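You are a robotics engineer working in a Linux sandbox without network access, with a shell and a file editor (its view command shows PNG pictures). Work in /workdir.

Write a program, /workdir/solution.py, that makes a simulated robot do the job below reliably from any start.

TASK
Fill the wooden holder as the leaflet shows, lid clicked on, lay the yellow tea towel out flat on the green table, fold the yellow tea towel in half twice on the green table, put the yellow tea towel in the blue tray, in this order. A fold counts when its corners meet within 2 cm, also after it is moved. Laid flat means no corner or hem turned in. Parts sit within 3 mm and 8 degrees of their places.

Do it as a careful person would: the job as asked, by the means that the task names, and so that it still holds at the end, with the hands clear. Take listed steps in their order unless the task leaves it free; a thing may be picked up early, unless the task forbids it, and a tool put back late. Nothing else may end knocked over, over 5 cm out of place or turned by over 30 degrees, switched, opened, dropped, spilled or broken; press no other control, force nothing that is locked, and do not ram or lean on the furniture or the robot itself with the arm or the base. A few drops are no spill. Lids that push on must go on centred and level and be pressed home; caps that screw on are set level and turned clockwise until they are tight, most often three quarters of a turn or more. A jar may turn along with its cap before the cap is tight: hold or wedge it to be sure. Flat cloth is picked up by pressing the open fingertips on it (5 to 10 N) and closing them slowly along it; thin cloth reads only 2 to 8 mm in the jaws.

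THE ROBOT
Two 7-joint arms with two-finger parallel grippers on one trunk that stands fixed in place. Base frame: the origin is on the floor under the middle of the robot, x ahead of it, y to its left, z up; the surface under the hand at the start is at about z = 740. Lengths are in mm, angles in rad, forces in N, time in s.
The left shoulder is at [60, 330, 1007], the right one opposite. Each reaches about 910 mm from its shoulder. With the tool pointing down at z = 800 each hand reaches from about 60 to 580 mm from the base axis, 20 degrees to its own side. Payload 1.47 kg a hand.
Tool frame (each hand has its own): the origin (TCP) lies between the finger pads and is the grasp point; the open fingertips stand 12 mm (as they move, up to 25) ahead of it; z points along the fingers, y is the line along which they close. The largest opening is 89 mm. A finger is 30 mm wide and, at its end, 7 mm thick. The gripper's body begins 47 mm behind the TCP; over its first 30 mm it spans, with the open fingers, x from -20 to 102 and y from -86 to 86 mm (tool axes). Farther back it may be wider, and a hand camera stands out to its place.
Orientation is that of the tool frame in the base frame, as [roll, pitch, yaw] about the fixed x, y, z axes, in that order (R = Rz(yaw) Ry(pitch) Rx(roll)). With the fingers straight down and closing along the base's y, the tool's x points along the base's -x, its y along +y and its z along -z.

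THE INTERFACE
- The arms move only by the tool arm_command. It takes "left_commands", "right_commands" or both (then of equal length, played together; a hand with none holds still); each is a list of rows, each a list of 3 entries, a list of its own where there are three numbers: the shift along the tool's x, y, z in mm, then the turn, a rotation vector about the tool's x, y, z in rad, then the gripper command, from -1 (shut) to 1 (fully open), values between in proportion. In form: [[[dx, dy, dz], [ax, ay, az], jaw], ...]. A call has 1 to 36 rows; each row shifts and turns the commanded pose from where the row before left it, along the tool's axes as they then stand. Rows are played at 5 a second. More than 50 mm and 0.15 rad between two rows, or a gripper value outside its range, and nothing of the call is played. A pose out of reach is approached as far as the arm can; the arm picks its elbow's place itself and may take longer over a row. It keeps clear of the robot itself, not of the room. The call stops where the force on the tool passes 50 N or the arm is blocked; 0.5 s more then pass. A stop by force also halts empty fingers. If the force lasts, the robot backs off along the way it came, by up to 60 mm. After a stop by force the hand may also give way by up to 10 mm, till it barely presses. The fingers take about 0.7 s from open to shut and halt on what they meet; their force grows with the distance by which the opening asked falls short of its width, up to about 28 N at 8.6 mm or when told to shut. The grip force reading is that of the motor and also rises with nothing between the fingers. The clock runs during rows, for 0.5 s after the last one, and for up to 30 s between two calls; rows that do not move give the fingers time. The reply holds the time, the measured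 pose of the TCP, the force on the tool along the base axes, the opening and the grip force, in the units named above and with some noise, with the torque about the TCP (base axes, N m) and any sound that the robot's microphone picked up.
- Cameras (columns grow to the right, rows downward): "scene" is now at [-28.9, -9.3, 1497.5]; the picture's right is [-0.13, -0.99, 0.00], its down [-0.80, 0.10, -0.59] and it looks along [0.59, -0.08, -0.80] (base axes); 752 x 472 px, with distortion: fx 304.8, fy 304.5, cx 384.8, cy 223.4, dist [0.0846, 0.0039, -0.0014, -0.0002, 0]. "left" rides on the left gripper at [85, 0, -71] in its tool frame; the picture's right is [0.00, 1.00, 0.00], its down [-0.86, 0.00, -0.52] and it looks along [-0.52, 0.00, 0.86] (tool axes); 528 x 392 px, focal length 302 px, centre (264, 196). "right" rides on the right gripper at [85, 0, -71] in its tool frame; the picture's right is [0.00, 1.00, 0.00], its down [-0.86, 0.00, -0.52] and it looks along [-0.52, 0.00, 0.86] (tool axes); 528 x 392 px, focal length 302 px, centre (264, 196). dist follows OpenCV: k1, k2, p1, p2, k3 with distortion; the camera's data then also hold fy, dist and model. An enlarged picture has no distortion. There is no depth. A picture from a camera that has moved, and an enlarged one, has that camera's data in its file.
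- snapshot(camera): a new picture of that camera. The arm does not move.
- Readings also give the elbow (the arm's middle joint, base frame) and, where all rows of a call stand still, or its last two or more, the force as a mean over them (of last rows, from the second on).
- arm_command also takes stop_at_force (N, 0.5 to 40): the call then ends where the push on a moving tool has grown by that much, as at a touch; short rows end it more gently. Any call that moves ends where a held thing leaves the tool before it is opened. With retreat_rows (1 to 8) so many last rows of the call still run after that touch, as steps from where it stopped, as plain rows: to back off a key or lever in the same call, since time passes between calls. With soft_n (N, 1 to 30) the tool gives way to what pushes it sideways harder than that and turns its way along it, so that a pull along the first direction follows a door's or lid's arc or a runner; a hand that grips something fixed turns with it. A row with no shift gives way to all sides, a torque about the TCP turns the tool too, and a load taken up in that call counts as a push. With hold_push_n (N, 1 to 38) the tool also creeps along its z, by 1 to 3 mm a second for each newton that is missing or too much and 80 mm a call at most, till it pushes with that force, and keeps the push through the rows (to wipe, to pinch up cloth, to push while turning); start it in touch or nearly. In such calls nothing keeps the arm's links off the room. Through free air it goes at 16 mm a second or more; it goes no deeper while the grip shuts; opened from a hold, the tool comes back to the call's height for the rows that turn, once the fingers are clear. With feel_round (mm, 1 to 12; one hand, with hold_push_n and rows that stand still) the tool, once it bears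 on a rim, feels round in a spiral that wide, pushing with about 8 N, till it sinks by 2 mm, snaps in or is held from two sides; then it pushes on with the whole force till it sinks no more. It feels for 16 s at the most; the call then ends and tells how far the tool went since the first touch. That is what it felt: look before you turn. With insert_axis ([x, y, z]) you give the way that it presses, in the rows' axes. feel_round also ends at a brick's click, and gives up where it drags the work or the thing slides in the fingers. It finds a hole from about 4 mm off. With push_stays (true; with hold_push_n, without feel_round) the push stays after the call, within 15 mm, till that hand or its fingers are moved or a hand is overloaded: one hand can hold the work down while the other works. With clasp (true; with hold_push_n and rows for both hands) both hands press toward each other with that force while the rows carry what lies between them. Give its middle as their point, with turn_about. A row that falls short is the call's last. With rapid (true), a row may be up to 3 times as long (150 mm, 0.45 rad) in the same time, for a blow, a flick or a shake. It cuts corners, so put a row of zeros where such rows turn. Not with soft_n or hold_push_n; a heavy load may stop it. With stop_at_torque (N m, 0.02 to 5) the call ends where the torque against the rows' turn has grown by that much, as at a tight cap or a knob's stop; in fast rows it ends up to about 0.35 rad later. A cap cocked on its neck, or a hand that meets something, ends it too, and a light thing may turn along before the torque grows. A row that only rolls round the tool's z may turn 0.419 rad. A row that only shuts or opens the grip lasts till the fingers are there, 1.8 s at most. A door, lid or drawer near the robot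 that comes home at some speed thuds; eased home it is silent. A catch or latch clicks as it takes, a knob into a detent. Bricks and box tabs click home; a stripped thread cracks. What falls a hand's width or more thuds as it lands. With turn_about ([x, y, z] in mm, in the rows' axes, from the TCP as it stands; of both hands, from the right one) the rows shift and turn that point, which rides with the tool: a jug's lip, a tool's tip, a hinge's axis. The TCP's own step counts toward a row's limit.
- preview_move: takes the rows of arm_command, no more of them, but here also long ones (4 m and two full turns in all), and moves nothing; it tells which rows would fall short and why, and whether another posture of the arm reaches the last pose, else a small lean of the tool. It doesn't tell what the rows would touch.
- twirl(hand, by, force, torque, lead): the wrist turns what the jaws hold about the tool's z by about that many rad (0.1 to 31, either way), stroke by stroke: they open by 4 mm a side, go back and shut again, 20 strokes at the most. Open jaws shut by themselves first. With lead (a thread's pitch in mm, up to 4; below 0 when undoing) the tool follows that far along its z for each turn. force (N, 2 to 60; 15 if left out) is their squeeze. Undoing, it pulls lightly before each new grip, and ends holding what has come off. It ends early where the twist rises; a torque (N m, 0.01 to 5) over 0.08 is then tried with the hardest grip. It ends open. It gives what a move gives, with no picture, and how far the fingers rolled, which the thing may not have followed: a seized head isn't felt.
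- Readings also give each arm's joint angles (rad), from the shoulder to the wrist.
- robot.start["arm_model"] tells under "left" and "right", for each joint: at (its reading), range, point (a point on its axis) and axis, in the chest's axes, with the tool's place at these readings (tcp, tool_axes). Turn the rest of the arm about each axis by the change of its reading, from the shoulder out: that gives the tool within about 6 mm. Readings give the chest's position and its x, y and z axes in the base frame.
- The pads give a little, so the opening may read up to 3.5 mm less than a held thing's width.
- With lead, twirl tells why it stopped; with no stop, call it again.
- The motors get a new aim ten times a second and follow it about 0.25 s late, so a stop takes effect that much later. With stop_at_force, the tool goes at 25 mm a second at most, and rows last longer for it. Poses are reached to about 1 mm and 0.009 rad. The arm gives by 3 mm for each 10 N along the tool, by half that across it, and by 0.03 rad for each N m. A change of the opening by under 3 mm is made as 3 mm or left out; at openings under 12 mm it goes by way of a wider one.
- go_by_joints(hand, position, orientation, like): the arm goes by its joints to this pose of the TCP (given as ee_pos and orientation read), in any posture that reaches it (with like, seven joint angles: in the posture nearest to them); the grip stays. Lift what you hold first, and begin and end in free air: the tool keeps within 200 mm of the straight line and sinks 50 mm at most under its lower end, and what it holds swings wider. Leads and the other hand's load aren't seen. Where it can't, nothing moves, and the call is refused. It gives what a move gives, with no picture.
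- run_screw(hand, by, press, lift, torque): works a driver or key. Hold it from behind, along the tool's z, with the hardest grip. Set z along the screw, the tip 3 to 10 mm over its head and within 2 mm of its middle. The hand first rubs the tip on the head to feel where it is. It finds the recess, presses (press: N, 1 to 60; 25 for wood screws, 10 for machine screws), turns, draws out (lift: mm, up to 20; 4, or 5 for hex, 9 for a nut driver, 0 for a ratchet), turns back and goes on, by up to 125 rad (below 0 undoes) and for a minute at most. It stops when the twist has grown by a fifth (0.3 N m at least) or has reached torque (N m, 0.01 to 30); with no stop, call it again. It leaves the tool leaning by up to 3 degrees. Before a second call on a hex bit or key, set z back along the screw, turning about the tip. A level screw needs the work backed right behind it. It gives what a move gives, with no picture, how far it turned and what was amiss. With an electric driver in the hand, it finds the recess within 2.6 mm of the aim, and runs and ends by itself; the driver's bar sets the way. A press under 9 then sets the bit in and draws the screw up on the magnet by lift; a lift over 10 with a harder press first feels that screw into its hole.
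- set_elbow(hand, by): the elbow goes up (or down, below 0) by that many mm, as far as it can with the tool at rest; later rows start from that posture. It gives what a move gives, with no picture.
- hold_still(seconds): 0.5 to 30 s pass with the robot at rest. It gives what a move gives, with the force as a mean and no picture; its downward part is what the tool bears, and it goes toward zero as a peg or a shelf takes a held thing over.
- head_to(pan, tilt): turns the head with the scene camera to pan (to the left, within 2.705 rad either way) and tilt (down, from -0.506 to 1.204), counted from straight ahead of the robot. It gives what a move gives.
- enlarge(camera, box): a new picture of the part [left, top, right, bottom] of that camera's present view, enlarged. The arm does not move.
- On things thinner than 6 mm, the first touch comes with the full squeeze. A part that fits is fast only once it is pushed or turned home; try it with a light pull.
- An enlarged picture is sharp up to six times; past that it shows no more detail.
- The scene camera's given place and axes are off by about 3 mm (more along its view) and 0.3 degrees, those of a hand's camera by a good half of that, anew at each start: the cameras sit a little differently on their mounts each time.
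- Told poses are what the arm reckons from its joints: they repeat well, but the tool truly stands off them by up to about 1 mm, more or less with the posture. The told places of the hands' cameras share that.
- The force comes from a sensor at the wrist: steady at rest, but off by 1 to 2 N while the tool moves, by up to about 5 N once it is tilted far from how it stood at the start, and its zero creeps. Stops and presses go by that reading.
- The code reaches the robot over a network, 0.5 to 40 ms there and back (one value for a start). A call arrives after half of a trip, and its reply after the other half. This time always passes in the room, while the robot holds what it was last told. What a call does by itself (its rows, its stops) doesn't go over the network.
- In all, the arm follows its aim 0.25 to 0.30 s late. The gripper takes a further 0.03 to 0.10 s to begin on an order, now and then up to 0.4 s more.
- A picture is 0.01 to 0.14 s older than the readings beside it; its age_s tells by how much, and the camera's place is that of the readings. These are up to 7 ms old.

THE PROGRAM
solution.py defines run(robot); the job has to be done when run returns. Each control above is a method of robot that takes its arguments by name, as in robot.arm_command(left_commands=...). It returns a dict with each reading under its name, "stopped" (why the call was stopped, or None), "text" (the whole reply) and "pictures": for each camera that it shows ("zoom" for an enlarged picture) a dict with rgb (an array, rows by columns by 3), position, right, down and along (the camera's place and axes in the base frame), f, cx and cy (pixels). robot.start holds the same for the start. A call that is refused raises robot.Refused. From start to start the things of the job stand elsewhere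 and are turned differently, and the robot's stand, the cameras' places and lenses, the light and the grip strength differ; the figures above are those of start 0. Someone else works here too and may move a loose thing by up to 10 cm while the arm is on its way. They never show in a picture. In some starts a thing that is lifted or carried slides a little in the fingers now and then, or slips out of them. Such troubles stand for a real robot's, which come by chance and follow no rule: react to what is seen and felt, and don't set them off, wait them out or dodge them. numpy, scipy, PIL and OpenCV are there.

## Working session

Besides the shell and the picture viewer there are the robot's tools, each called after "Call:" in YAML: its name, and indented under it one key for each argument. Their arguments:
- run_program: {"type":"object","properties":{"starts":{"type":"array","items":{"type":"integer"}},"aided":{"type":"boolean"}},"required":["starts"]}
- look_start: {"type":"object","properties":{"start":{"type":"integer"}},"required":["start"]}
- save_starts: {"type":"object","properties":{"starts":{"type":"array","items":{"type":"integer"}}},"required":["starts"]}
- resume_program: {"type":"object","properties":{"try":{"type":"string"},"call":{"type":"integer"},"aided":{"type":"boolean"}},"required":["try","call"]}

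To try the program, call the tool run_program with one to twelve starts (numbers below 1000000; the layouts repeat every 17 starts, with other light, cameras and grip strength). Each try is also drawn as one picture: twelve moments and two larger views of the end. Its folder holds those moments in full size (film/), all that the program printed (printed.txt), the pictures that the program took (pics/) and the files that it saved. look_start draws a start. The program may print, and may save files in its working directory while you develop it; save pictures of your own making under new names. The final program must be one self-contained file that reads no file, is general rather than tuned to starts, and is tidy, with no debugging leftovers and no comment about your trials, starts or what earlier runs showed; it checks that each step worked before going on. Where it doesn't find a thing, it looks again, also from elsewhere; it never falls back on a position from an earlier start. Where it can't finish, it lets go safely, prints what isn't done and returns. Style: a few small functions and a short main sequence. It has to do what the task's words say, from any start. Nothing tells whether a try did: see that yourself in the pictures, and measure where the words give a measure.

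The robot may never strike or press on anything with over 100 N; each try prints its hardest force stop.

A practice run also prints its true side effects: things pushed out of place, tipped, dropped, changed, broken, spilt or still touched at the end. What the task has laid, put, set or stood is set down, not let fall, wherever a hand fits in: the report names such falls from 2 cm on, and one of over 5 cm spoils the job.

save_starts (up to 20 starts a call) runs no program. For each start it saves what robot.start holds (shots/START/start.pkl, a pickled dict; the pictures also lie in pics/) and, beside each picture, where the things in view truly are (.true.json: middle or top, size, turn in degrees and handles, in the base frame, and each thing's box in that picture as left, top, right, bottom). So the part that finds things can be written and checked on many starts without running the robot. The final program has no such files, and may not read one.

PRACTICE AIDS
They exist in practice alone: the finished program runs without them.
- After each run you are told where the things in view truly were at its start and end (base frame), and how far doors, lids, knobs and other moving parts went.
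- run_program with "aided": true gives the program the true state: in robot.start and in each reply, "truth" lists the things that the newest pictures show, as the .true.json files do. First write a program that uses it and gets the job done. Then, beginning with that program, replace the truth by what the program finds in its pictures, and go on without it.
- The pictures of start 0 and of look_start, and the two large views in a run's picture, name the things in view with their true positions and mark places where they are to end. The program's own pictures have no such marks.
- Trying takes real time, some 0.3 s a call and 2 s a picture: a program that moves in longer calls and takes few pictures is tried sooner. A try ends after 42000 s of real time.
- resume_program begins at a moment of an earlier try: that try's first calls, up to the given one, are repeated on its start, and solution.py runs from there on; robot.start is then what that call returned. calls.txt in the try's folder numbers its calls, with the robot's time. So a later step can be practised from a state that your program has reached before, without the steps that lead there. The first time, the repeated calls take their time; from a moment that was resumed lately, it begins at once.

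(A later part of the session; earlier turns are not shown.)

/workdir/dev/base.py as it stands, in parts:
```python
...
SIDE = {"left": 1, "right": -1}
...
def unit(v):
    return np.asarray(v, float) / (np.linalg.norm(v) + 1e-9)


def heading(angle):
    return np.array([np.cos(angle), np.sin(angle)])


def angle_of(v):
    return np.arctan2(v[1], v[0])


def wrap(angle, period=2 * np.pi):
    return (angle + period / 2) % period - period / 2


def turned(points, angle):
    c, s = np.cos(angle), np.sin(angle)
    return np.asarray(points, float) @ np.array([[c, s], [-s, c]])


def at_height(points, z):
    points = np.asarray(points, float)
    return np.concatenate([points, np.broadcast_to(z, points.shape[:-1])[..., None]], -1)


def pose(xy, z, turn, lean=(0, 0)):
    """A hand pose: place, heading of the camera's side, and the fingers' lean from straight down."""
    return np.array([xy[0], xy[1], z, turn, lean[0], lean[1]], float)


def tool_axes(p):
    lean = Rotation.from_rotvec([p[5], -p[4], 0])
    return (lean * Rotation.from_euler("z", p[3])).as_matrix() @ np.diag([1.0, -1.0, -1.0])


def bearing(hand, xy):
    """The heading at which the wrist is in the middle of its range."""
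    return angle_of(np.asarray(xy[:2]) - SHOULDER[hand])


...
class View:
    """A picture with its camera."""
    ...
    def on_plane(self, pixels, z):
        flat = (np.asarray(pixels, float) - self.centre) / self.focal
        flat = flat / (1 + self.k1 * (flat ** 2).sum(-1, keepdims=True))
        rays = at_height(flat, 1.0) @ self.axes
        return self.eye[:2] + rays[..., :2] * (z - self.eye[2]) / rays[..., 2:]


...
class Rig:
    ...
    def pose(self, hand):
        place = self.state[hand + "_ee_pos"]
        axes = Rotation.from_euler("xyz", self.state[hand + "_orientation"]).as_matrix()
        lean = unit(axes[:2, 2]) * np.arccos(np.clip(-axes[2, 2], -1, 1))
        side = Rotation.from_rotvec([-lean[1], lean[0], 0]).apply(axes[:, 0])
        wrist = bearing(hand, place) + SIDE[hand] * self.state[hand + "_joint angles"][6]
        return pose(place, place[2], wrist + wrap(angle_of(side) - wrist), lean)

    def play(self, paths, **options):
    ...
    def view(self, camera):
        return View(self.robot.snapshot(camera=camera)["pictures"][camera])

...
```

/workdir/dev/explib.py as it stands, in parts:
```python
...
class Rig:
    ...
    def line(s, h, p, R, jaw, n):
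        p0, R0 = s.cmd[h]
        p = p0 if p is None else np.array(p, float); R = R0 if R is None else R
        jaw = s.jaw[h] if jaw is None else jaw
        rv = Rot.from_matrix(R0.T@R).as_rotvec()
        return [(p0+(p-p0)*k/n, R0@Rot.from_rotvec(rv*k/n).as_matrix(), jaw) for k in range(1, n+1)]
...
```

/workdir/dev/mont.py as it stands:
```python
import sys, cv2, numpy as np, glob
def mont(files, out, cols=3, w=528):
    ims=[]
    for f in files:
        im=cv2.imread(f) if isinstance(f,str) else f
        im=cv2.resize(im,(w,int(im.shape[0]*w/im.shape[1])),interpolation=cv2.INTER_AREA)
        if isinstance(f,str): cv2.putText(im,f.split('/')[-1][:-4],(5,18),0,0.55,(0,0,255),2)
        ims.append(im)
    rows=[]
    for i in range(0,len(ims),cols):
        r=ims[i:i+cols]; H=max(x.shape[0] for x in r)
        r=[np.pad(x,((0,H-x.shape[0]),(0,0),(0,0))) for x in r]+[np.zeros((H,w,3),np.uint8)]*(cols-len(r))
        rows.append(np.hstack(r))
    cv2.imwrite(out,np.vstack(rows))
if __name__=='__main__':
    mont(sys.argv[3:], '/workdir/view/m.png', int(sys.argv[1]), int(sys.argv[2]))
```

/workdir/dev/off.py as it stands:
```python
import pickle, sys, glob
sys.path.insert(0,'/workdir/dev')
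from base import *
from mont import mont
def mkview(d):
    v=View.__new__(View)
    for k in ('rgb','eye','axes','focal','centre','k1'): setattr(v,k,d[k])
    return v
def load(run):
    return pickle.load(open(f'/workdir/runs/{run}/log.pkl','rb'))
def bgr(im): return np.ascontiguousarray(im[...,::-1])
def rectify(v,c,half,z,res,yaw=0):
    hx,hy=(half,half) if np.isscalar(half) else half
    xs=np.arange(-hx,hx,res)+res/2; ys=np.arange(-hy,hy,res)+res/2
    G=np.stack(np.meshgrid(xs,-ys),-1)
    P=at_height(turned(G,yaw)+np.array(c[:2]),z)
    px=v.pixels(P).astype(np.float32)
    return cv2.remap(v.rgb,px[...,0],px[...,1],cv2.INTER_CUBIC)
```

View /workdir/view/m.png

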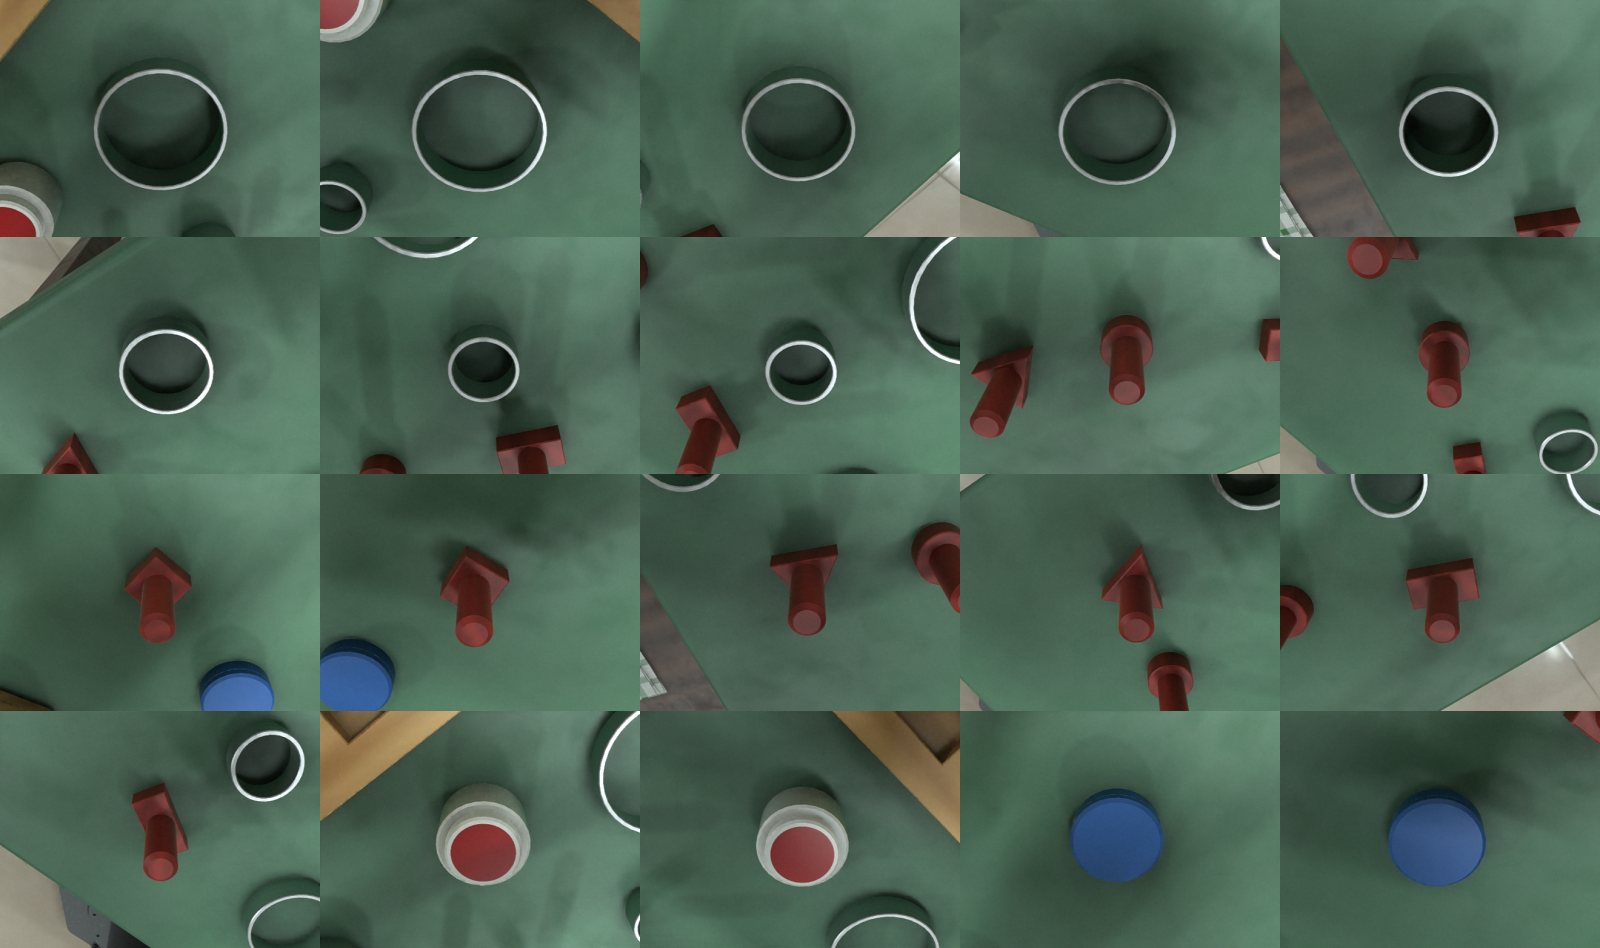

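View /workdir/view/n.png

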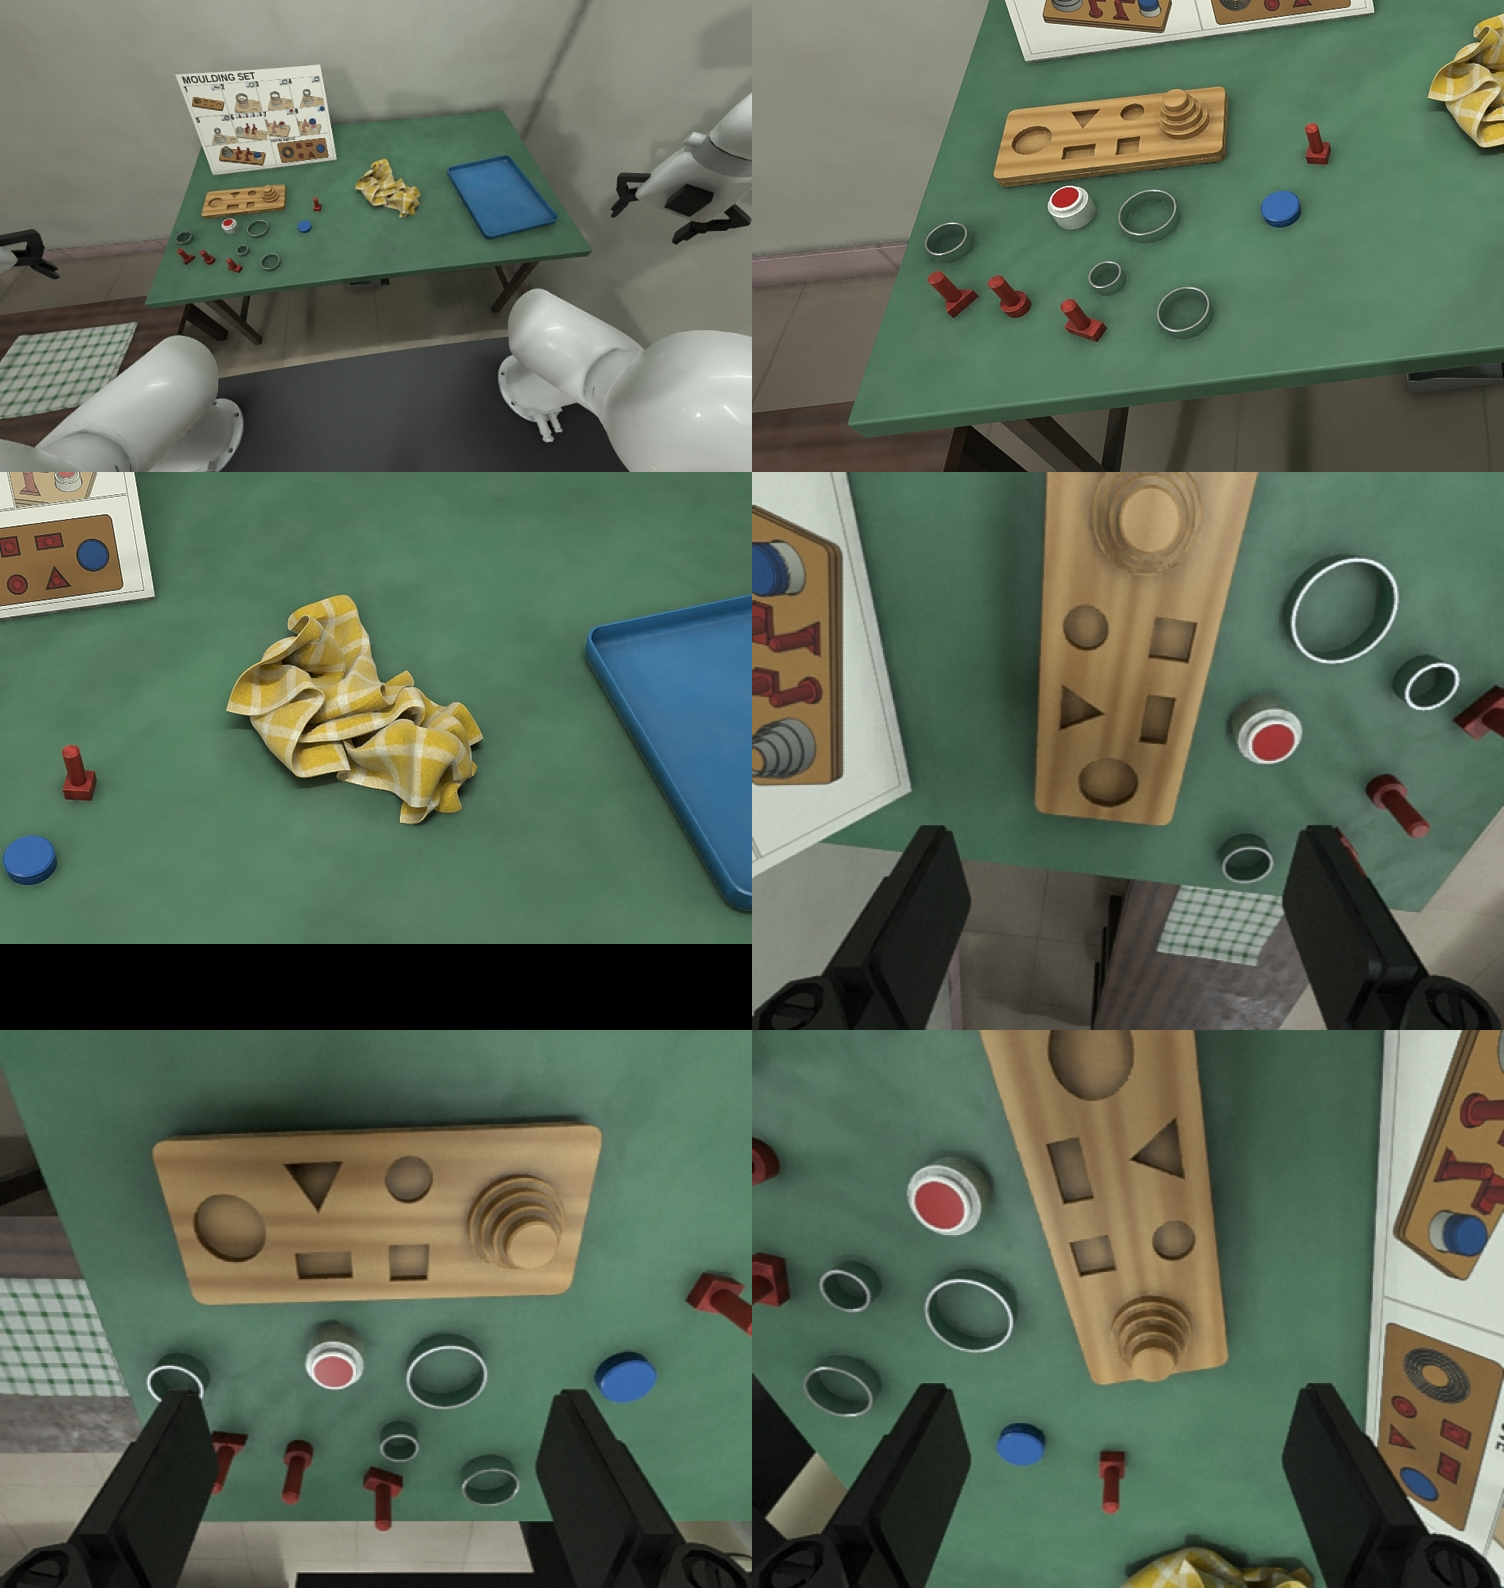

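```bash
cd /workdir/dev && python3 -c "
from off import *
T,log=load('006_start0')
H=T['wooden holder']
ims=[]
for d in log:
    if d['tag']=='holder':
        im=bgr(rectify(mkview(d),H['centre'],(135,60),758,0.2,np.radians(H['yaw'])))
        for x in range(-130,131,10):
            u=int((x+135)/.2); cv2.line(im,(u,0),(u,12 if x%50 else 25),(255,255,255),1); 
            cv2.line(im,(u,295),(u,305),(255,255,255),1)
        for y in range(-50,51,10):
            u=int((60-y)/.2); cv2.line(im,(670,u),(680,u),(255,255,255),1)
        ims.append(im)
cv2.imwrite('/workdir/view/m.png',np.vstack(ims[:2]))
"
```

```text
(no output)
```

View /workdir/view/m.png

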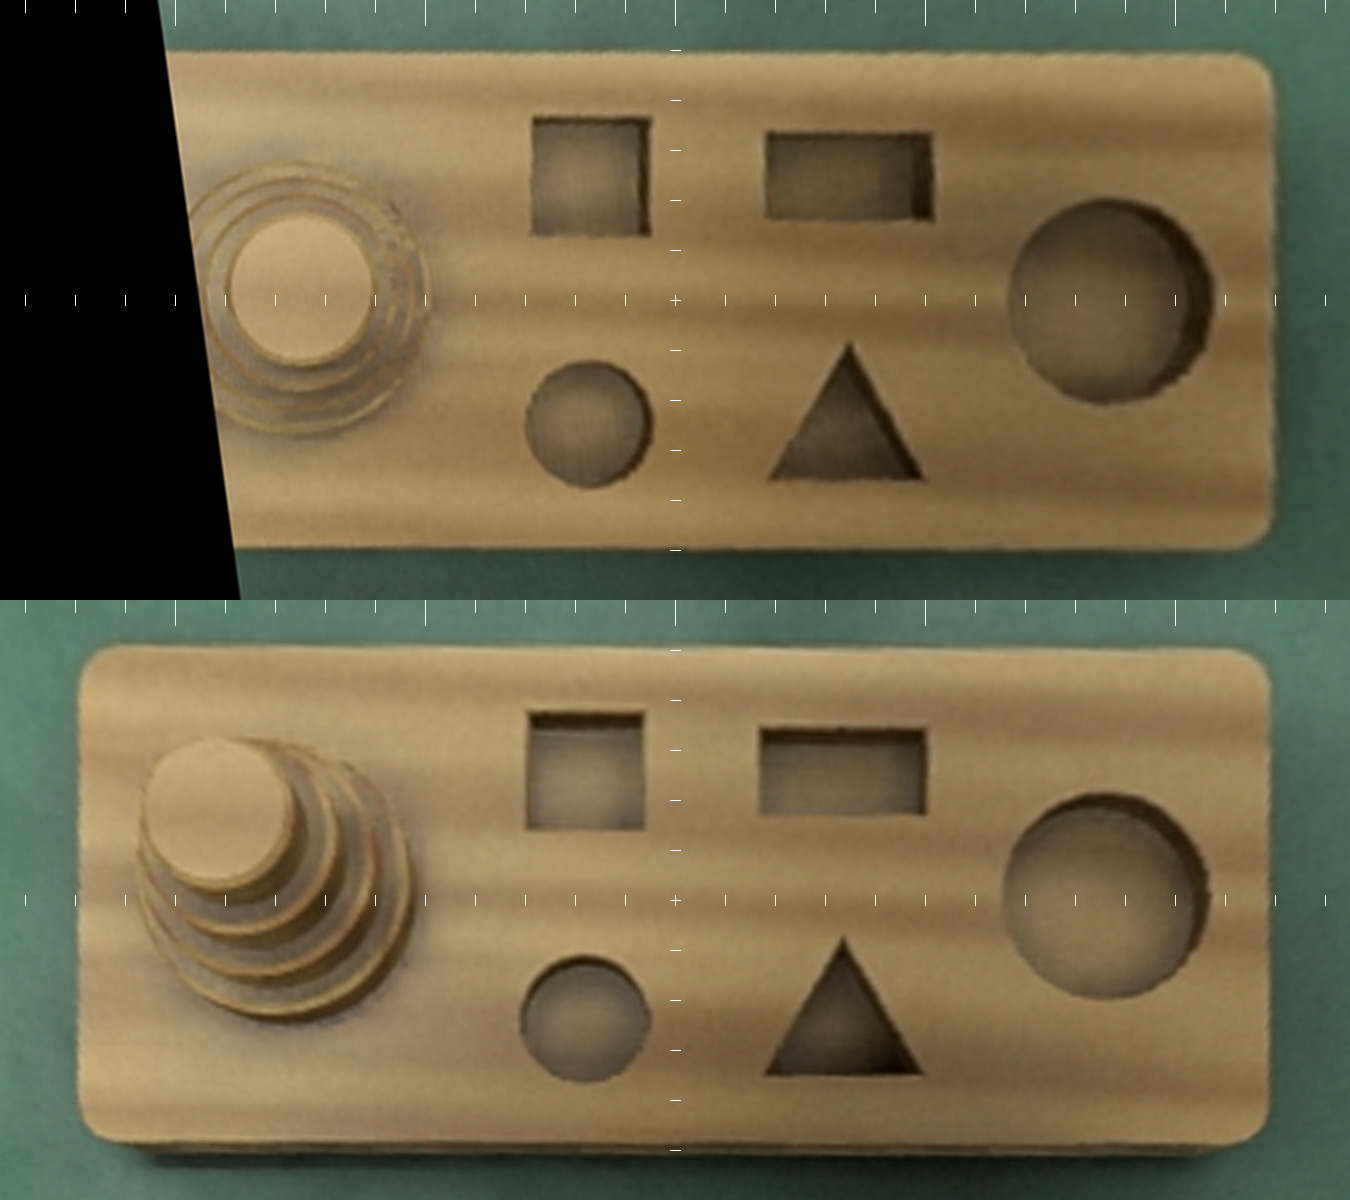

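```bash
cd /workdir/dev && python3 - <<'EOF'
s=open('base.py').read()
s=s.replace('''def tool_axes(p):
    lean = Rotation.from_rotvec([p[5], -p[4], 0])
    return (lean * Rotation.from_euler("z", p[3])).as_matrix() @ np.diag([1.0, -1.0, -1.0])
''','''def frame(p):
    return (Rotation.from_rotvec([p[5], -p[4], 0]) * Rotation.from_euler("z", p[3])).as_matrix()


def pose_of(place, axes, near_turn):
    lean = -unit(axes[:2, 2]) * np.arccos(np.clip(axes[2, 2], -1, 1))
    turn = angle_of(Rotation.from_rotvec([-lean[1], lean[0], 0]).apply(axes[:, 0]))
    return pose(place, place[2], near_turn + wrap(turn - near_turn), lean)


def tool_axes(p):
    return frame(p) * [1, -1, -1]


def placed(p, points):
    return p[:3] + np.asarray(points, float) @ frame(p).T


def carried(p, old, new):
    """Where pose p comes to be when something fixed to it goes from pose old to pose new."""
    change = frame(new) @ frame(old).T
    return pose_of(new[:3] + change @ (p - old)[:3], change @ frame(p), p[3] + new[3] - old[3])


def raised(p, by):
    return p + [0, 0, by, 0, 0, 0]
''')
s=s.replace('''        lean = unit(axes[:2, 2]) * np.arccos(np.clip(-axes[2, 2], -1, 1))
        side = Rotation.from_rotvec([-lean[1], lean[0], 0]).apply(axes[:, 0])
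        wrist = bearing(hand, place) + SIDE[hand] * self.state[hand + "_joint angles"][6]
        return pose(place, place[2], wrist + wrap(angle_of(side) - wrist), lean)
''','''        wrist = bearing(hand, place) + SIDE[hand] * self.state[hand + "_joint angles"][6]
        return pose_of(place, axes * [1, -1, -1], wrist)
''')
open('base.py','w').write(s)
EOF
cat > fit.py <<'EOF'


# ---------------------------------------------------------------- fitting shapes to pictures

def circle(radius, count=40):
    return radius * heading(np.arange(count) * 2 * np.pi / count).T


def box(length, width):
    return np.array([[1, 1], [-1, 1], [-1, -1], [1, -1]]) * [length / 2, width / 2]


def prism(outline, low, high):
    return np.vstack([at_height(outline, low), at_height(outline, high)])


def along_sides(corners, spacing):
    """Points along a closed polygon, and the direction of the side at each."""
    points, ways = [], []
    for a, b in zip(corners, np.roll(corners, -1, axis=0)):
        count = max(1, int(np.linalg.norm(b - a) / spacing))
        points += [a + (b - a) * (k + 0.5) / count for k in range(count)]
        ways += [unit(b - a)] * count
    return np.array(points), np.array(ways)


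def covered(view, points, solids, margin):
    """Which points lie, in the picture, within margin pixels of one of the convex solids."""
    hulls = [cv2.convexHull(view.pixels(solid).astype(np.float32)) for solid in solids]
    return np.array([any(cv2.pointPolygonTest(hull, (float(u), float(v)), True) > -margin for hull in hulls)
                     for u, v in view.pixels(points)], bool)


def silhouette(view, p, solids):
    """Points and directions along the outline of convex solids at pose p, in their own frame."""
    points, ways = [], []
    for k, solid in enumerate(solids):
        order = cv2.convexHull(view.pixels(placed(p, solid)).astype(np.float32), clockwise=True, returnPoints=False)
        on, way = along_sides(solid[order[:, 0]], 1.5)
        free = ~covered(view, placed(p, on), [placed(p, other) for other in solids[:k] + solids[k + 1:]], 3)
        points.append(on[free])
        ways.append(way[free])
    return np.vstack(points), np.vstack(ways)


def sample(image, pixels):
    """The image at the pixels; NaN outside of it."""
    pixels = np.asarray(pixels, np.float32)
    flat = pixels.reshape(-1, pixels.shape[-2], 2)
    values = cv2.remap(np.float32(image), flat[..., 0], flat[..., 1], cv2.INTER_LINEAR, borderValue=(np.nan,) * 4)
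    return values.reshape(pixels.shape[:-1] + image.shape[2:])


def find_edges(view, image, points, ways, reach):
    """Near each point, the pixel where the image drops most from the left of the way to its right."""
    pixels = view.pixels(points)
    tangent = view.pixels(points + ways * 0.1) - pixels
    normal = tangent[:, ::-1] * [-1, 1] / (np.linalg.norm(tangent, axis=1, keepdims=True) + 1e-9)
    span = reach * view.focal[0] / np.linalg.norm(points.mean(0) - view.eye) + 1.5
    offsets = np.arange(-span - 1, span + 1.01, 0.25)
    profile = sample(image, pixels[:, None] + offsets[:, None] * normal[:, None])
    drop = np.nan_to_num(profile[:, :-8] - profile[:, 8:])
    best = (drop * (1 - 0.4 * (offsets[4:-4] / span) ** 2)).argmax(1)
    around = np.clip(best[:, None] + np.arange(-6, 7), 0, drop.shape[1] - 1)
    peak = np.take_along_axis(drop, around, 1)
    weight = np.maximum(peak - 0.6 * peak[:, 6:7], 0) + 1e-9
    shift = (weight * offsets[4:-4][around]).sum(1) / weight.sum(1)
    return pixels + shift[:, None] * normal, normal, peak[:, 6], np.isfinite(profile).all(1)


def fit_pose(view, edges, guess, leeway, blinds=(), reaches=(5, 3, 1.5, 0.8)):
    """Shifts a model till its edges lie on the picture's; gives its pose and the share of edges that agree.

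    edges(p) lists (image, points, directions); leeway is how far each of the six numbers may be off.
    """
    p, free = guess.copy(), np.array(leeway) > 0
    scale = view.focal[0] / np.linalg.norm(guess[:3] - view.eye)
    for reach in reaches:
        found = []
        for image, points, ways in edges(p):
            pixels, normals, strength, inside = find_edges(view, image, placed(p, points), ways @ frame(p).T, reach)
            seen = inside & ~covered(view, placed(p, points), blinds, 0)
            found.append(np.column_stack([points, pixels, normals, strength])[seen])
        found = np.vstack(found)
        clear = found[found[:, 7] > 4]
        if len(clear) < 12:
            return guess, 0.0

        def misses(values):
            p[free] = values
            return ((view.pixels(placed(p, clear[:, :3])) - clear[:, 3:5]) * clear[:, 5:7]).sum(1) / scale

        def cost(values):
            soft = misses(values) / (0.2 * reach)
            soft = np.sign(soft) * np.sqrt(np.log1p(soft ** 2))
            return np.concatenate([soft, (values - guess[free]) / np.array(leeway)[free]])

        off = misses(least_squares(cost, p[free], x_scale=np.array(leeway)[free], max_nfev=15).x)
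    return p, (abs(off) < 0.2 + 0.4 / scale).sum() / len(found)


def channel(view, weights):
    return cv2.GaussianBlur(view.rgb.astype(np.float32) @ np.float32(weights), (0, 0), 0.8)
EOF
cat > off.py <<'EOF'
import pickle, sys, glob, os, time
sys.path.insert(0,'/workdir/dev')
from mont import mont
for _f in ('base','fit','parts','holder','cloth','towel'):
    if os.path.exists(f'/workdir/dev/{_f}.py'): exec(compile(open(f'/workdir/dev/{_f}.py').read(),_f+'.py','exec'))
def mkview(d):
    v=View.__new__(View)
    for k in ('rgb','eye','axes','focal','centre','k1'): setattr(v,k,d[k])
    return v
def load(run):
    return pickle.load(open(f'/workdir/runs/{run}/log.pkl','rb'))
def picview(path):
    import json
    d=json.load(open(path[:-4]+'.json')); d['rgb']=cv2.imread(path)[...,::-1].copy()
    return View(d)
def bgr(im): return np.ascontiguousarray(im[...,::-1])
def rectify(v,c,half,z,res,yaw=0):
    hx,hy=(half,half) if np.isscalar(half) else half
    xs=np.arange(-hx,hx,res)+res/2; ys=np.arange(-hy,hy,res)+res/2
    G=np.stack(np.meshgrid(xs,-ys),-1)
    P=at_height(turned(G,yaw)+np.array(c[:2]),z)
    px=v.pixels(P).astype(np.float32)
    return cv2.remap(v.rgb,px[...,0],px[...,1],cv2.INTER_CUBIC)
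def dots(im,px,col=(0,255,255),k=1):
    for u,v in np.reshape(px,(-1,2)):
        if abs(u)<5000 and abs(v)<5000: cv2.circle(im,(int(round(((u+.5)*k-.5)*16)),int(round(((v+.5)*k-.5)*16))),12,col,-1,cv2.LINE_AA,4)
    return im
np.set_printoptions(precision=2,suppress=True,linewidth=170)
EOF
cat > m1.py <<'EOF'
from off import *
tri=lambda r: r*heading(np.radians([90,210,330])).T
def rim(o,z,sp=2): return along_sides(at_height(o,z),sp)
def straight(L,W,r):
    P,w=rim(box(L,W),18,3); k=(abs(P[:,0])<L/2-r)|(abs(P[:,1])<W/2-r); return P[k],w[k]
holes={'sq':(box(23.6,23.6),(-18,25)),'ob':(box(33.6,17.6),(34,25)),'ro':(circle(12.8),(-18,-25)),'tr':(tri(18.6),(34,-26.7)),'pot':(circle(20.8),(86.5,0))}
res={}
for run in ('006_start0','006_start5','006_start9'):
    T,log=load(run); H=T['wooden holder']
    for d in log:
        if d['tag']!='holder': continue
        v=mkview(d); R=channel(v,[1,0,0])
        E=[(R,*straight(240,100,10))]+[(R,*rim((o+c)[::-1],18)) for o,c in holes.values()]
        g=pose(H['centre'],740,np.radians(H['yaw']))
        p,q=fit_pose(v,lambda p:E,g,[5,5,3,.1,.004,.004])
        print(run,(p-g)*[1,1,1,57.3,57.3,57.3],round(q,2))
        for k,e in zip(['out']+list(holes),E):
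            px,n,s,ins=find_edges(v,R,placed(p,e[1]),e[2]@frame(p).T,1.0)
            loc=(at_height(v.on_plane(px,p[2]+18),p[2]+18)-p[:3])@frame(p)
            N=np.c_[e[2][:,1],-e[2][:,0]]
            r=((loc-e[1])[:,:2]*N).sum(1); ok=ins&(s>4)
            if ok.sum()>.8*len(ok):
                sol=least_squares(lambda x:(r-N@x[:2]-x[2])[ok],np.zeros(3),loss='cauchy',f_scale=.2).x
                res.setdefault(k,[]).append(sol)
        e=rim(circle(12)+[-78,0],58,1)
        for rr in (12.5,):
            pc,qc=fit_pose(v,lambda p:[(R,*rim(circle(rr),58,1))],pose(placed(p,[-78,0,0]),p[2],p[3]),[3,3,0,0,0,0],reaches=(3,2,1,.8))
            print('    cone',(pc-p)[:3]@frame(p),round(qc,2))
for k,r in res.items(): print(k,len(r),np.mean(r,0),np.std(r,0))
EOF
python3 m1.py
```

```text
006_start0 [-0.06  1.57 -1.82 -0.14 -0.2   0.06] 0.98
    cone [-77.19  -0.24   0.09] 0.72
006_start0 [-1.54 -0.14 -1.7  -0.15  0.06 -0.08] 0.97
    cone [-77.57  -0.51  -0.11] 0.82
006_start0 [-0.06 -2.1  -1.45 -0.21  0.18  0.03] 0.95
    cone [-76.98   0.22   0.03] 0.62
006_start5 [ 0.51 -0.09 -0.58  0.52 -0.19  0.12] 0.96
    cone [-78.66  -0.08   0.2 ] 0.55
006_start5 [-0.22  1.41 -0.3   0.48 -0.11  0.14] 0.86
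    cone [-77.69  -0.63   0.21] 0.72
006_start5 [-1.72  0.63 -0.42  0.47  0.03 -0.02] 0.86
    cone [-77.68  -0.63  -0.04] 0.72
006_start9 [ 0.41 -1.08 -0.37 -0.12  0.2   0.03] 0.88
    cone [-78.09   0.58  -0.04] 0.68
006_start9 [ 2.83  1.23 -0.03 -0.18 -0.05  0.22] 0.89
    cone [-77.29   0.16  -0.29] 0.55
006_start9 [ 0.89  3.52 -0.02 -0.15  0.15 -0.02] 0.93
    cone [-78.59  -0.39   0.02] 0.5
out 7 [-0.02  0.02 -0.02] [0.14 0.04 0.02]
sq 9 [ 0.03 -0.12 -0.22] [0.08 0.11 0.12]
ob 9 [ 0.04 -0.01 -0.25] [0.08 0.09 0.1 ]
ro 9 [ 0.01 -0.04 -0.22] [0.07 0.04 0.06]
tr 9 [-0.06 -0.34 -0.17] [0.05 0.12 0.13]
pot 6 [ 0.37  0.01 -0.21] [0.14 0.05 0.09]
```

```bash
cd /workdir/dev && cat > m2.py <<'EOF'
from off import *
tri=lambda r: r*heading(np.radians([90,210,330])).T
def rim(o,z,sp=1): return along_sides(at_height(o,z),sp)
def shape_fit(v,mk,s0,g,leeway,reaches=(4,2,1,.6,.6)):
    """joint pose+shape: mk(s,p)-> edges"""
    s=np.array(s0,float); p=g.copy(); free=np.array(leeway)>0
    for reach in reaches:
        p,q=fit_pose(v,lambda p:mk(s,p),p,leeway,reaches=(reach,))
        def score(s_):
            tot=[]
            for im,P,w in mk(s_,p):
                px,n,st,ins=find_edges(v,im,placed(p,P),w@frame(p).T,reach)
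                r=((v.pixels(placed(p,P))-px)*n).sum(1)
                tot.append(np.log1p((r/.5)**2))
            return np.concatenate(tot).mean()
        for i in range(len(s)):
            c=[s+np.eye(len(s))[i]*d for d in np.linspace(-.5,.5,11)*reach]
            s=c[int(np.argmin([score(x) for x in c]))]
    return p,s,q
feet={'round':circle(12),'square':box(22,22),'triangular':tri(17),'oblong':box(32,16)}
ims=[]
for run in ('006_start0','006_start5'):
    T,log=load(run)
    for d in log:
        n=d['tag']
        if n not in T: continue
        v=mkview(d); t=T[n]; g=pose(t['centre'],740,np.radians(t['yaw']))
        k=n.split()[0]
        if 'stamp' in n:
            im=channel(v,[1,-1,0])
            mk=lambda s,p:[(im,*silhouette(v,p,[prism(feet[k],0,s[0]),np.vstack([prism(circle(s[1]),s[0],50-s[2]),at_height(circle(s[1]-s[2]),50)])]))]
            s0=[11,7,1.5]; lee=[3,3,2,.1*(k!='round'),0,0]
        elif 'ring' in n:
            im=channel(v,[.33,.33,.33]); r=t['size'][0]/2
            mk=lambda s,p:[(im,*rim(circle(r),16)),(im,*rim(circle(r-s[0])[::-1],16))]
            s0=[1.5]; lee=[3,3,2,0,0,0]
        elif 'lid' in n:
            im=channel(v,[0,-1,1])
            mk=lambda s,p:[(im,*silhouette(v,p,[np.vstack([prism(circle(20),0,13-s[0]),at_height(circle(20-s[0]),13)])]))]
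            s0=[1]; lee=[3,3,2,0,0,0]
        else:
            im=channel(v,[1,-1,0]); im2=channel(v,[1,0,0])
            mk=lambda s,p:[(im,*rim(circle(s[0]),30)),(im2,*silhouette(v,p,[prism(circle(20),0,s[1]),prism(circle(s[2]),s[1],30)]))]
            s0=[13,22,16.5]; lee=[3,3,1,0,0,0]
        p,s,q=shape_fit(v,mk,s0,g,lee)
        print(n[:14].ljust(14),(p-g)[:4]*[1,1,1,57.3],s,round(q,2))
        if run=='006_start0' and k not in ('medium','small','tiny'):
            o=bgr(v.rgb)
            for _,P,w in mk(s,p): dots(o,v.pixels(placed(p,P[::2])))
            ims.append(o[60:330,130:400])
mont(ims[:12],'/workdir/view/m.png',4,400)
EOF
python3 m2.py | sort
```

```text
dye pot        [-0.4   0.87 -0.99  0.  ] [13.6  23.3  15.94] 0.95
dye pot        [-1.48  0.1  -1.06  0.  ] [13.6 23.2 15.1] 0.92
dye pot        [-1.52  1.21 -2.57  0.  ] [13.5  23.16 14.94] 0.93
dye pot        [-1.66 -2.71 -2.66  0.  ] [13.5  23.38 16.3 ] 0.91
dye pot lid    [-0.1   0.69 -0.68  0.  ] [1.06] 0.98
dye pot lid    [-0.78  1.18 -2.56  0.  ] [1.12] 0.94
dye pot lid    [-1.43  0.44 -0.69  0.  ] [1.06] 0.97
dye pot lid    [-2.06 -1.82 -2.29  0.  ] [1.16] 1.0
large pastry r [ 0.22 -0.03 -0.23  0.  ] [1.5] 0.93
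large pastry r [-0.79  1.1  -1.79  0.  ] [1.66] 0.99
large pastry r [-1.25 -0.04 -0.16  0.  ] [1.5] 0.92
large pastry r [-1.53 -1.76 -2.14  0.  ] [1.6] 0.94
medium pastry  [-0.44  0.76 -1.77  0.  ] [1.7] 1.0
medium pastry  [-0.94  0.14 -0.47  0.  ] [1.5] 0.95
medium pastry  [-1.15 -1.45 -1.2   0.  ] [1.9] 0.95
medium pastry  [0.85 0.15 0.12 0.  ] [1.7] 1.0
oblong cake st [ 0.84 -0.18  0.14  0.06] [12.4  7.   2.1] 1.0
oblong cake st [-0.65  0.6   0.16  0.08] [12.46  7.    2.16] 1.0
oblong cake st [-1.45  1.27 -1.7   0.16] [12.3   6.94  1.98] 1.0
oblong cake st [-1.73 -1.89 -2.02  0.2 ] [12.5  7.   1.9] 0.98
round cake sta [ 1.16 -0.23 -0.87  0.  ] [13.14  7.    1.62] 0.98
round cake sta [-0.1   0.11 -0.24  0.  ] [12.78  7.    1.9 ] 0.99
round cake sta [-1.51 -2.86 -3.03  0.  ] [13.06  7.    1.5 ] 1.0
round cake sta [-1.59  0.52 -2.28  0.  ] [12.84  7.    1.9 ] 0.98
small pastry r [-0.32  0.51 -0.86  0.  ] [1.5] 0.98
small pastry r [-1.2  -2.85 -1.85  0.  ] [1.64] 0.9
small pastry r [-1.51  0.1  -1.79  0.  ] [1.7] 1.0
small pastry r [1.45 0.18 0.13 0.  ] [1.7] 1.0
square cake st [ 0.59  0.07 -0.58  0.43] [12.72  7.    1.9 ] 0.88
square cake st [-0.54  0.35 -0.17  0.44] [12.44  7.    2.1 ] 1.0
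square cake st [-1.17  1.33 -1.87 -0.34] [12.7  7.   1.9] 1.0
square cake st [-2.39 -1.52 -1.95 -0.4 ] [12.56  7.    1.9 ] 1.0
tiny pastry ri [ 1.59 -0.3   0.41  0.  ] [1.7] 1.0
tiny pastry ri [-1.29  0.65 -1.89  0.  ] [1.7] 0.98
tiny pastry ri [-1.77 -2.17 -1.99  0.  ] [1.7] 0.96
tiny pastry ri [0.47 1.02 1.04 0.  ] [1.8] 0.96
triangular cak [ 2.11 -0.4  -2.94 -0.4 ] [13.    7.    1.56] 1.0
triangular cak [ 3.04 -3.77 -2.19 -0.04] [12.08  6.98  1.96] 0.78
triangular cak [-0.49  4.15 -0.73  0.37] [12.94  7.    1.72] 1.0
triangular cak [-1.1   5.54 -5.1   0.87] [14.16  7.2   0.5 ] 0.86
```

View /workdir/view/m.png

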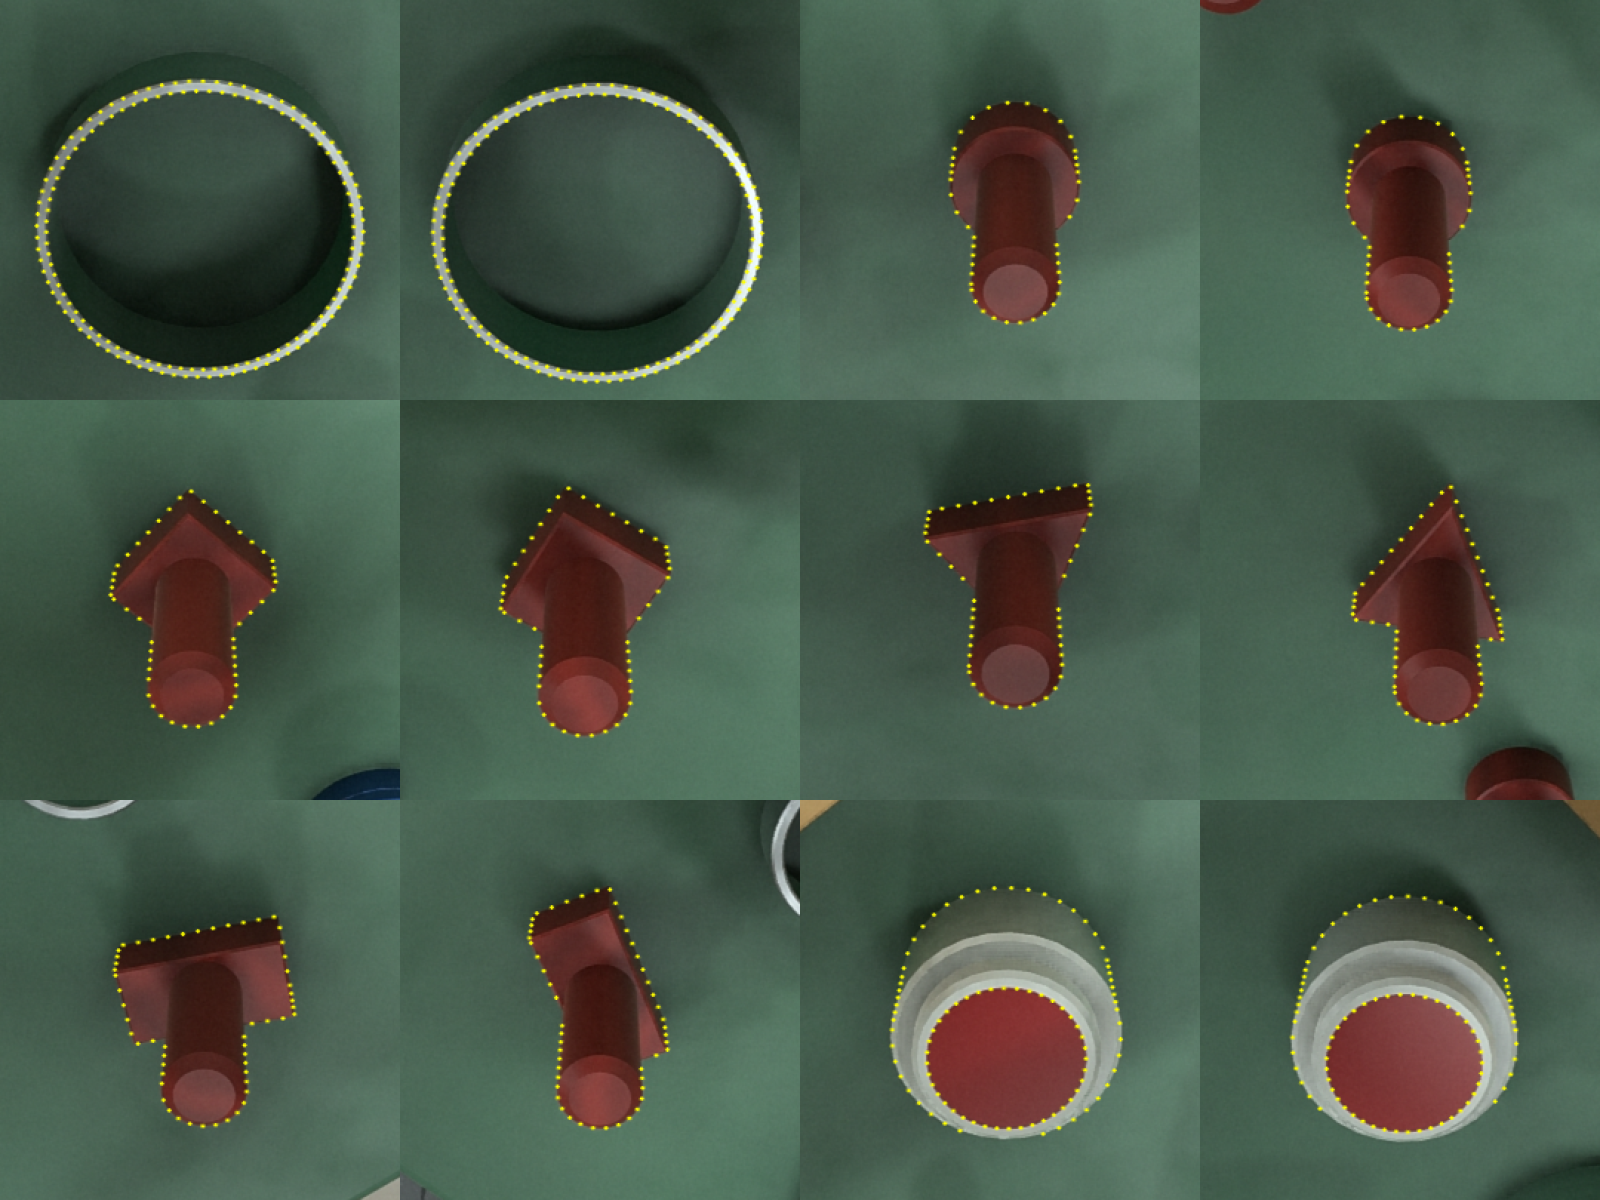

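```bash
cd /workdir/dev && cat > m3.py <<'EOF'
from off import *
import json
S={}
for i in range(17):
    d=pickle.load(open(f'/workdir/shots/{i}/start.pkl','rb'))
    for cam in ('scene','left','right'):
        v=View(d['pictures'][cam]); T={t['name']:t for t in json.load(open(f'/workdir/shots/{i}/pics/000_{cam}.true.json'))['things']}
        T0={t['name']:t for t in json.load(open(f'/workdir/shots/{i}/pics/000_scene.true.json'))['things']}
        L=np.log(v.rgb.astype(np.float32)+6); ab=np.dstack([L[...,0]-L[...,1],L[...,2]-L[...,1],v.rgb[...,1]])
        def add(k,pts):
            x=sample(ab,v.pixels(np.array(pts,float))); x=x[np.isfinite(x).all(1)]
            if len(x)>len(pts)/2: S.setdefault((k,cam=='scene'),[]).append(np.median(x,0))
        tb=T0['green table']['top']
        add('table',[[tb[0]-300+dx,y,740] for y in range(-200,200,20) for dx in (0,20,40)])
        if 'wooden holder' in T and cam!='right': add('wood',at_height(circle(12,12)*[1,4]+T['wooden holder']['centre'][:2],758))
        if 'tray' in T and cam=='scene': add('tray',at_height(circle(60,12)+T['tray']['top'][:2],744))
        if 'dye pot lid' in T: add('lid',at_height(circle(6,12)+T['dye pot lid']['centre'][:2],753))
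        if 'dye pot' in T and cam!='scene': add('dye',at_height(circle(4,12)+T['dye pot']['centre'][:2],770))
        if cam=='right': add('towel',at_height(circle(30,30)+T0['yellow tea towel']['centre'][:2],770))
for k,x in sorted(S.items()): print(k,len(x),np.percentile(x,10,axis=0),np.median(x,0),np.percentile(x,90,axis=0),np.min(x,0),np.max(x,0))
EOF
python3 m3.py
```

```text
('dye', False) 17 [ 0.86 -0.1  32.48] [ 1.27 -0.04 45.42] [ 1.41 -0.01 79.13] [ 0.67 -0.19 29.9 ] [  1.46   0.   100.69]
('lid', False) 18 [-0.57  0.33 86.98] [ -0.48   0.44 109.44] [ -0.36   0.51 122.26] [-0.61  0.25 68.68] [ -0.21   0.52 123.68]
('lid', True) 17 [-0.58  0.39 76.33] [-0.51  0.46 86.42] [ -0.47   0.51 101.28] [-0.58  0.35 71.13] [ -0.36   0.54 109.92]
('table', False) 22 [ -0.33  -0.24 107.81] [ -0.28  -0.2  125.19] [ -0.23  -0.16 144.65] [ -0.34  -0.31 104.  ] [ -0.22  -0.15 154.35]
('table', True) 17 [-0.34 -0.24 95.07] [ -0.29  -0.21 106.95] [ -0.26  -0.17 124.95] [-0.37 -0.25 86.38] [ -0.17  -0.12 130.83]
('towel', False) 17 [  0.11  -0.63 102.02] [  0.14  -0.5  139.31] [  0.18  -0.39 179.  ] [ 0.06 -0.64 99.45] [  0.2   -0.33 198.06]
('tray', True) 17 [ -0.62   0.25 101.31] [ -0.55   0.28 111.62] [ -0.51   0.32 127.99] [-0.66  0.24 87.71] [ -0.47   0.37 138.76]
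('wood', False) 17 [  0.19  -0.51 132.44] [  0.22  -0.43 159.75] [  0.27  -0.4  187.48] [  0.18  -0.55 124.77] [  0.29  -0.38 205.  ]
('wood', True) 17 [  0.11  -0.49 121.59] [  0.23  -0.43 139.  ] [  0.27  -0.23 157.12] [  0.02  -0.5  101.65] [  0.34  -0.05 177.74]
```

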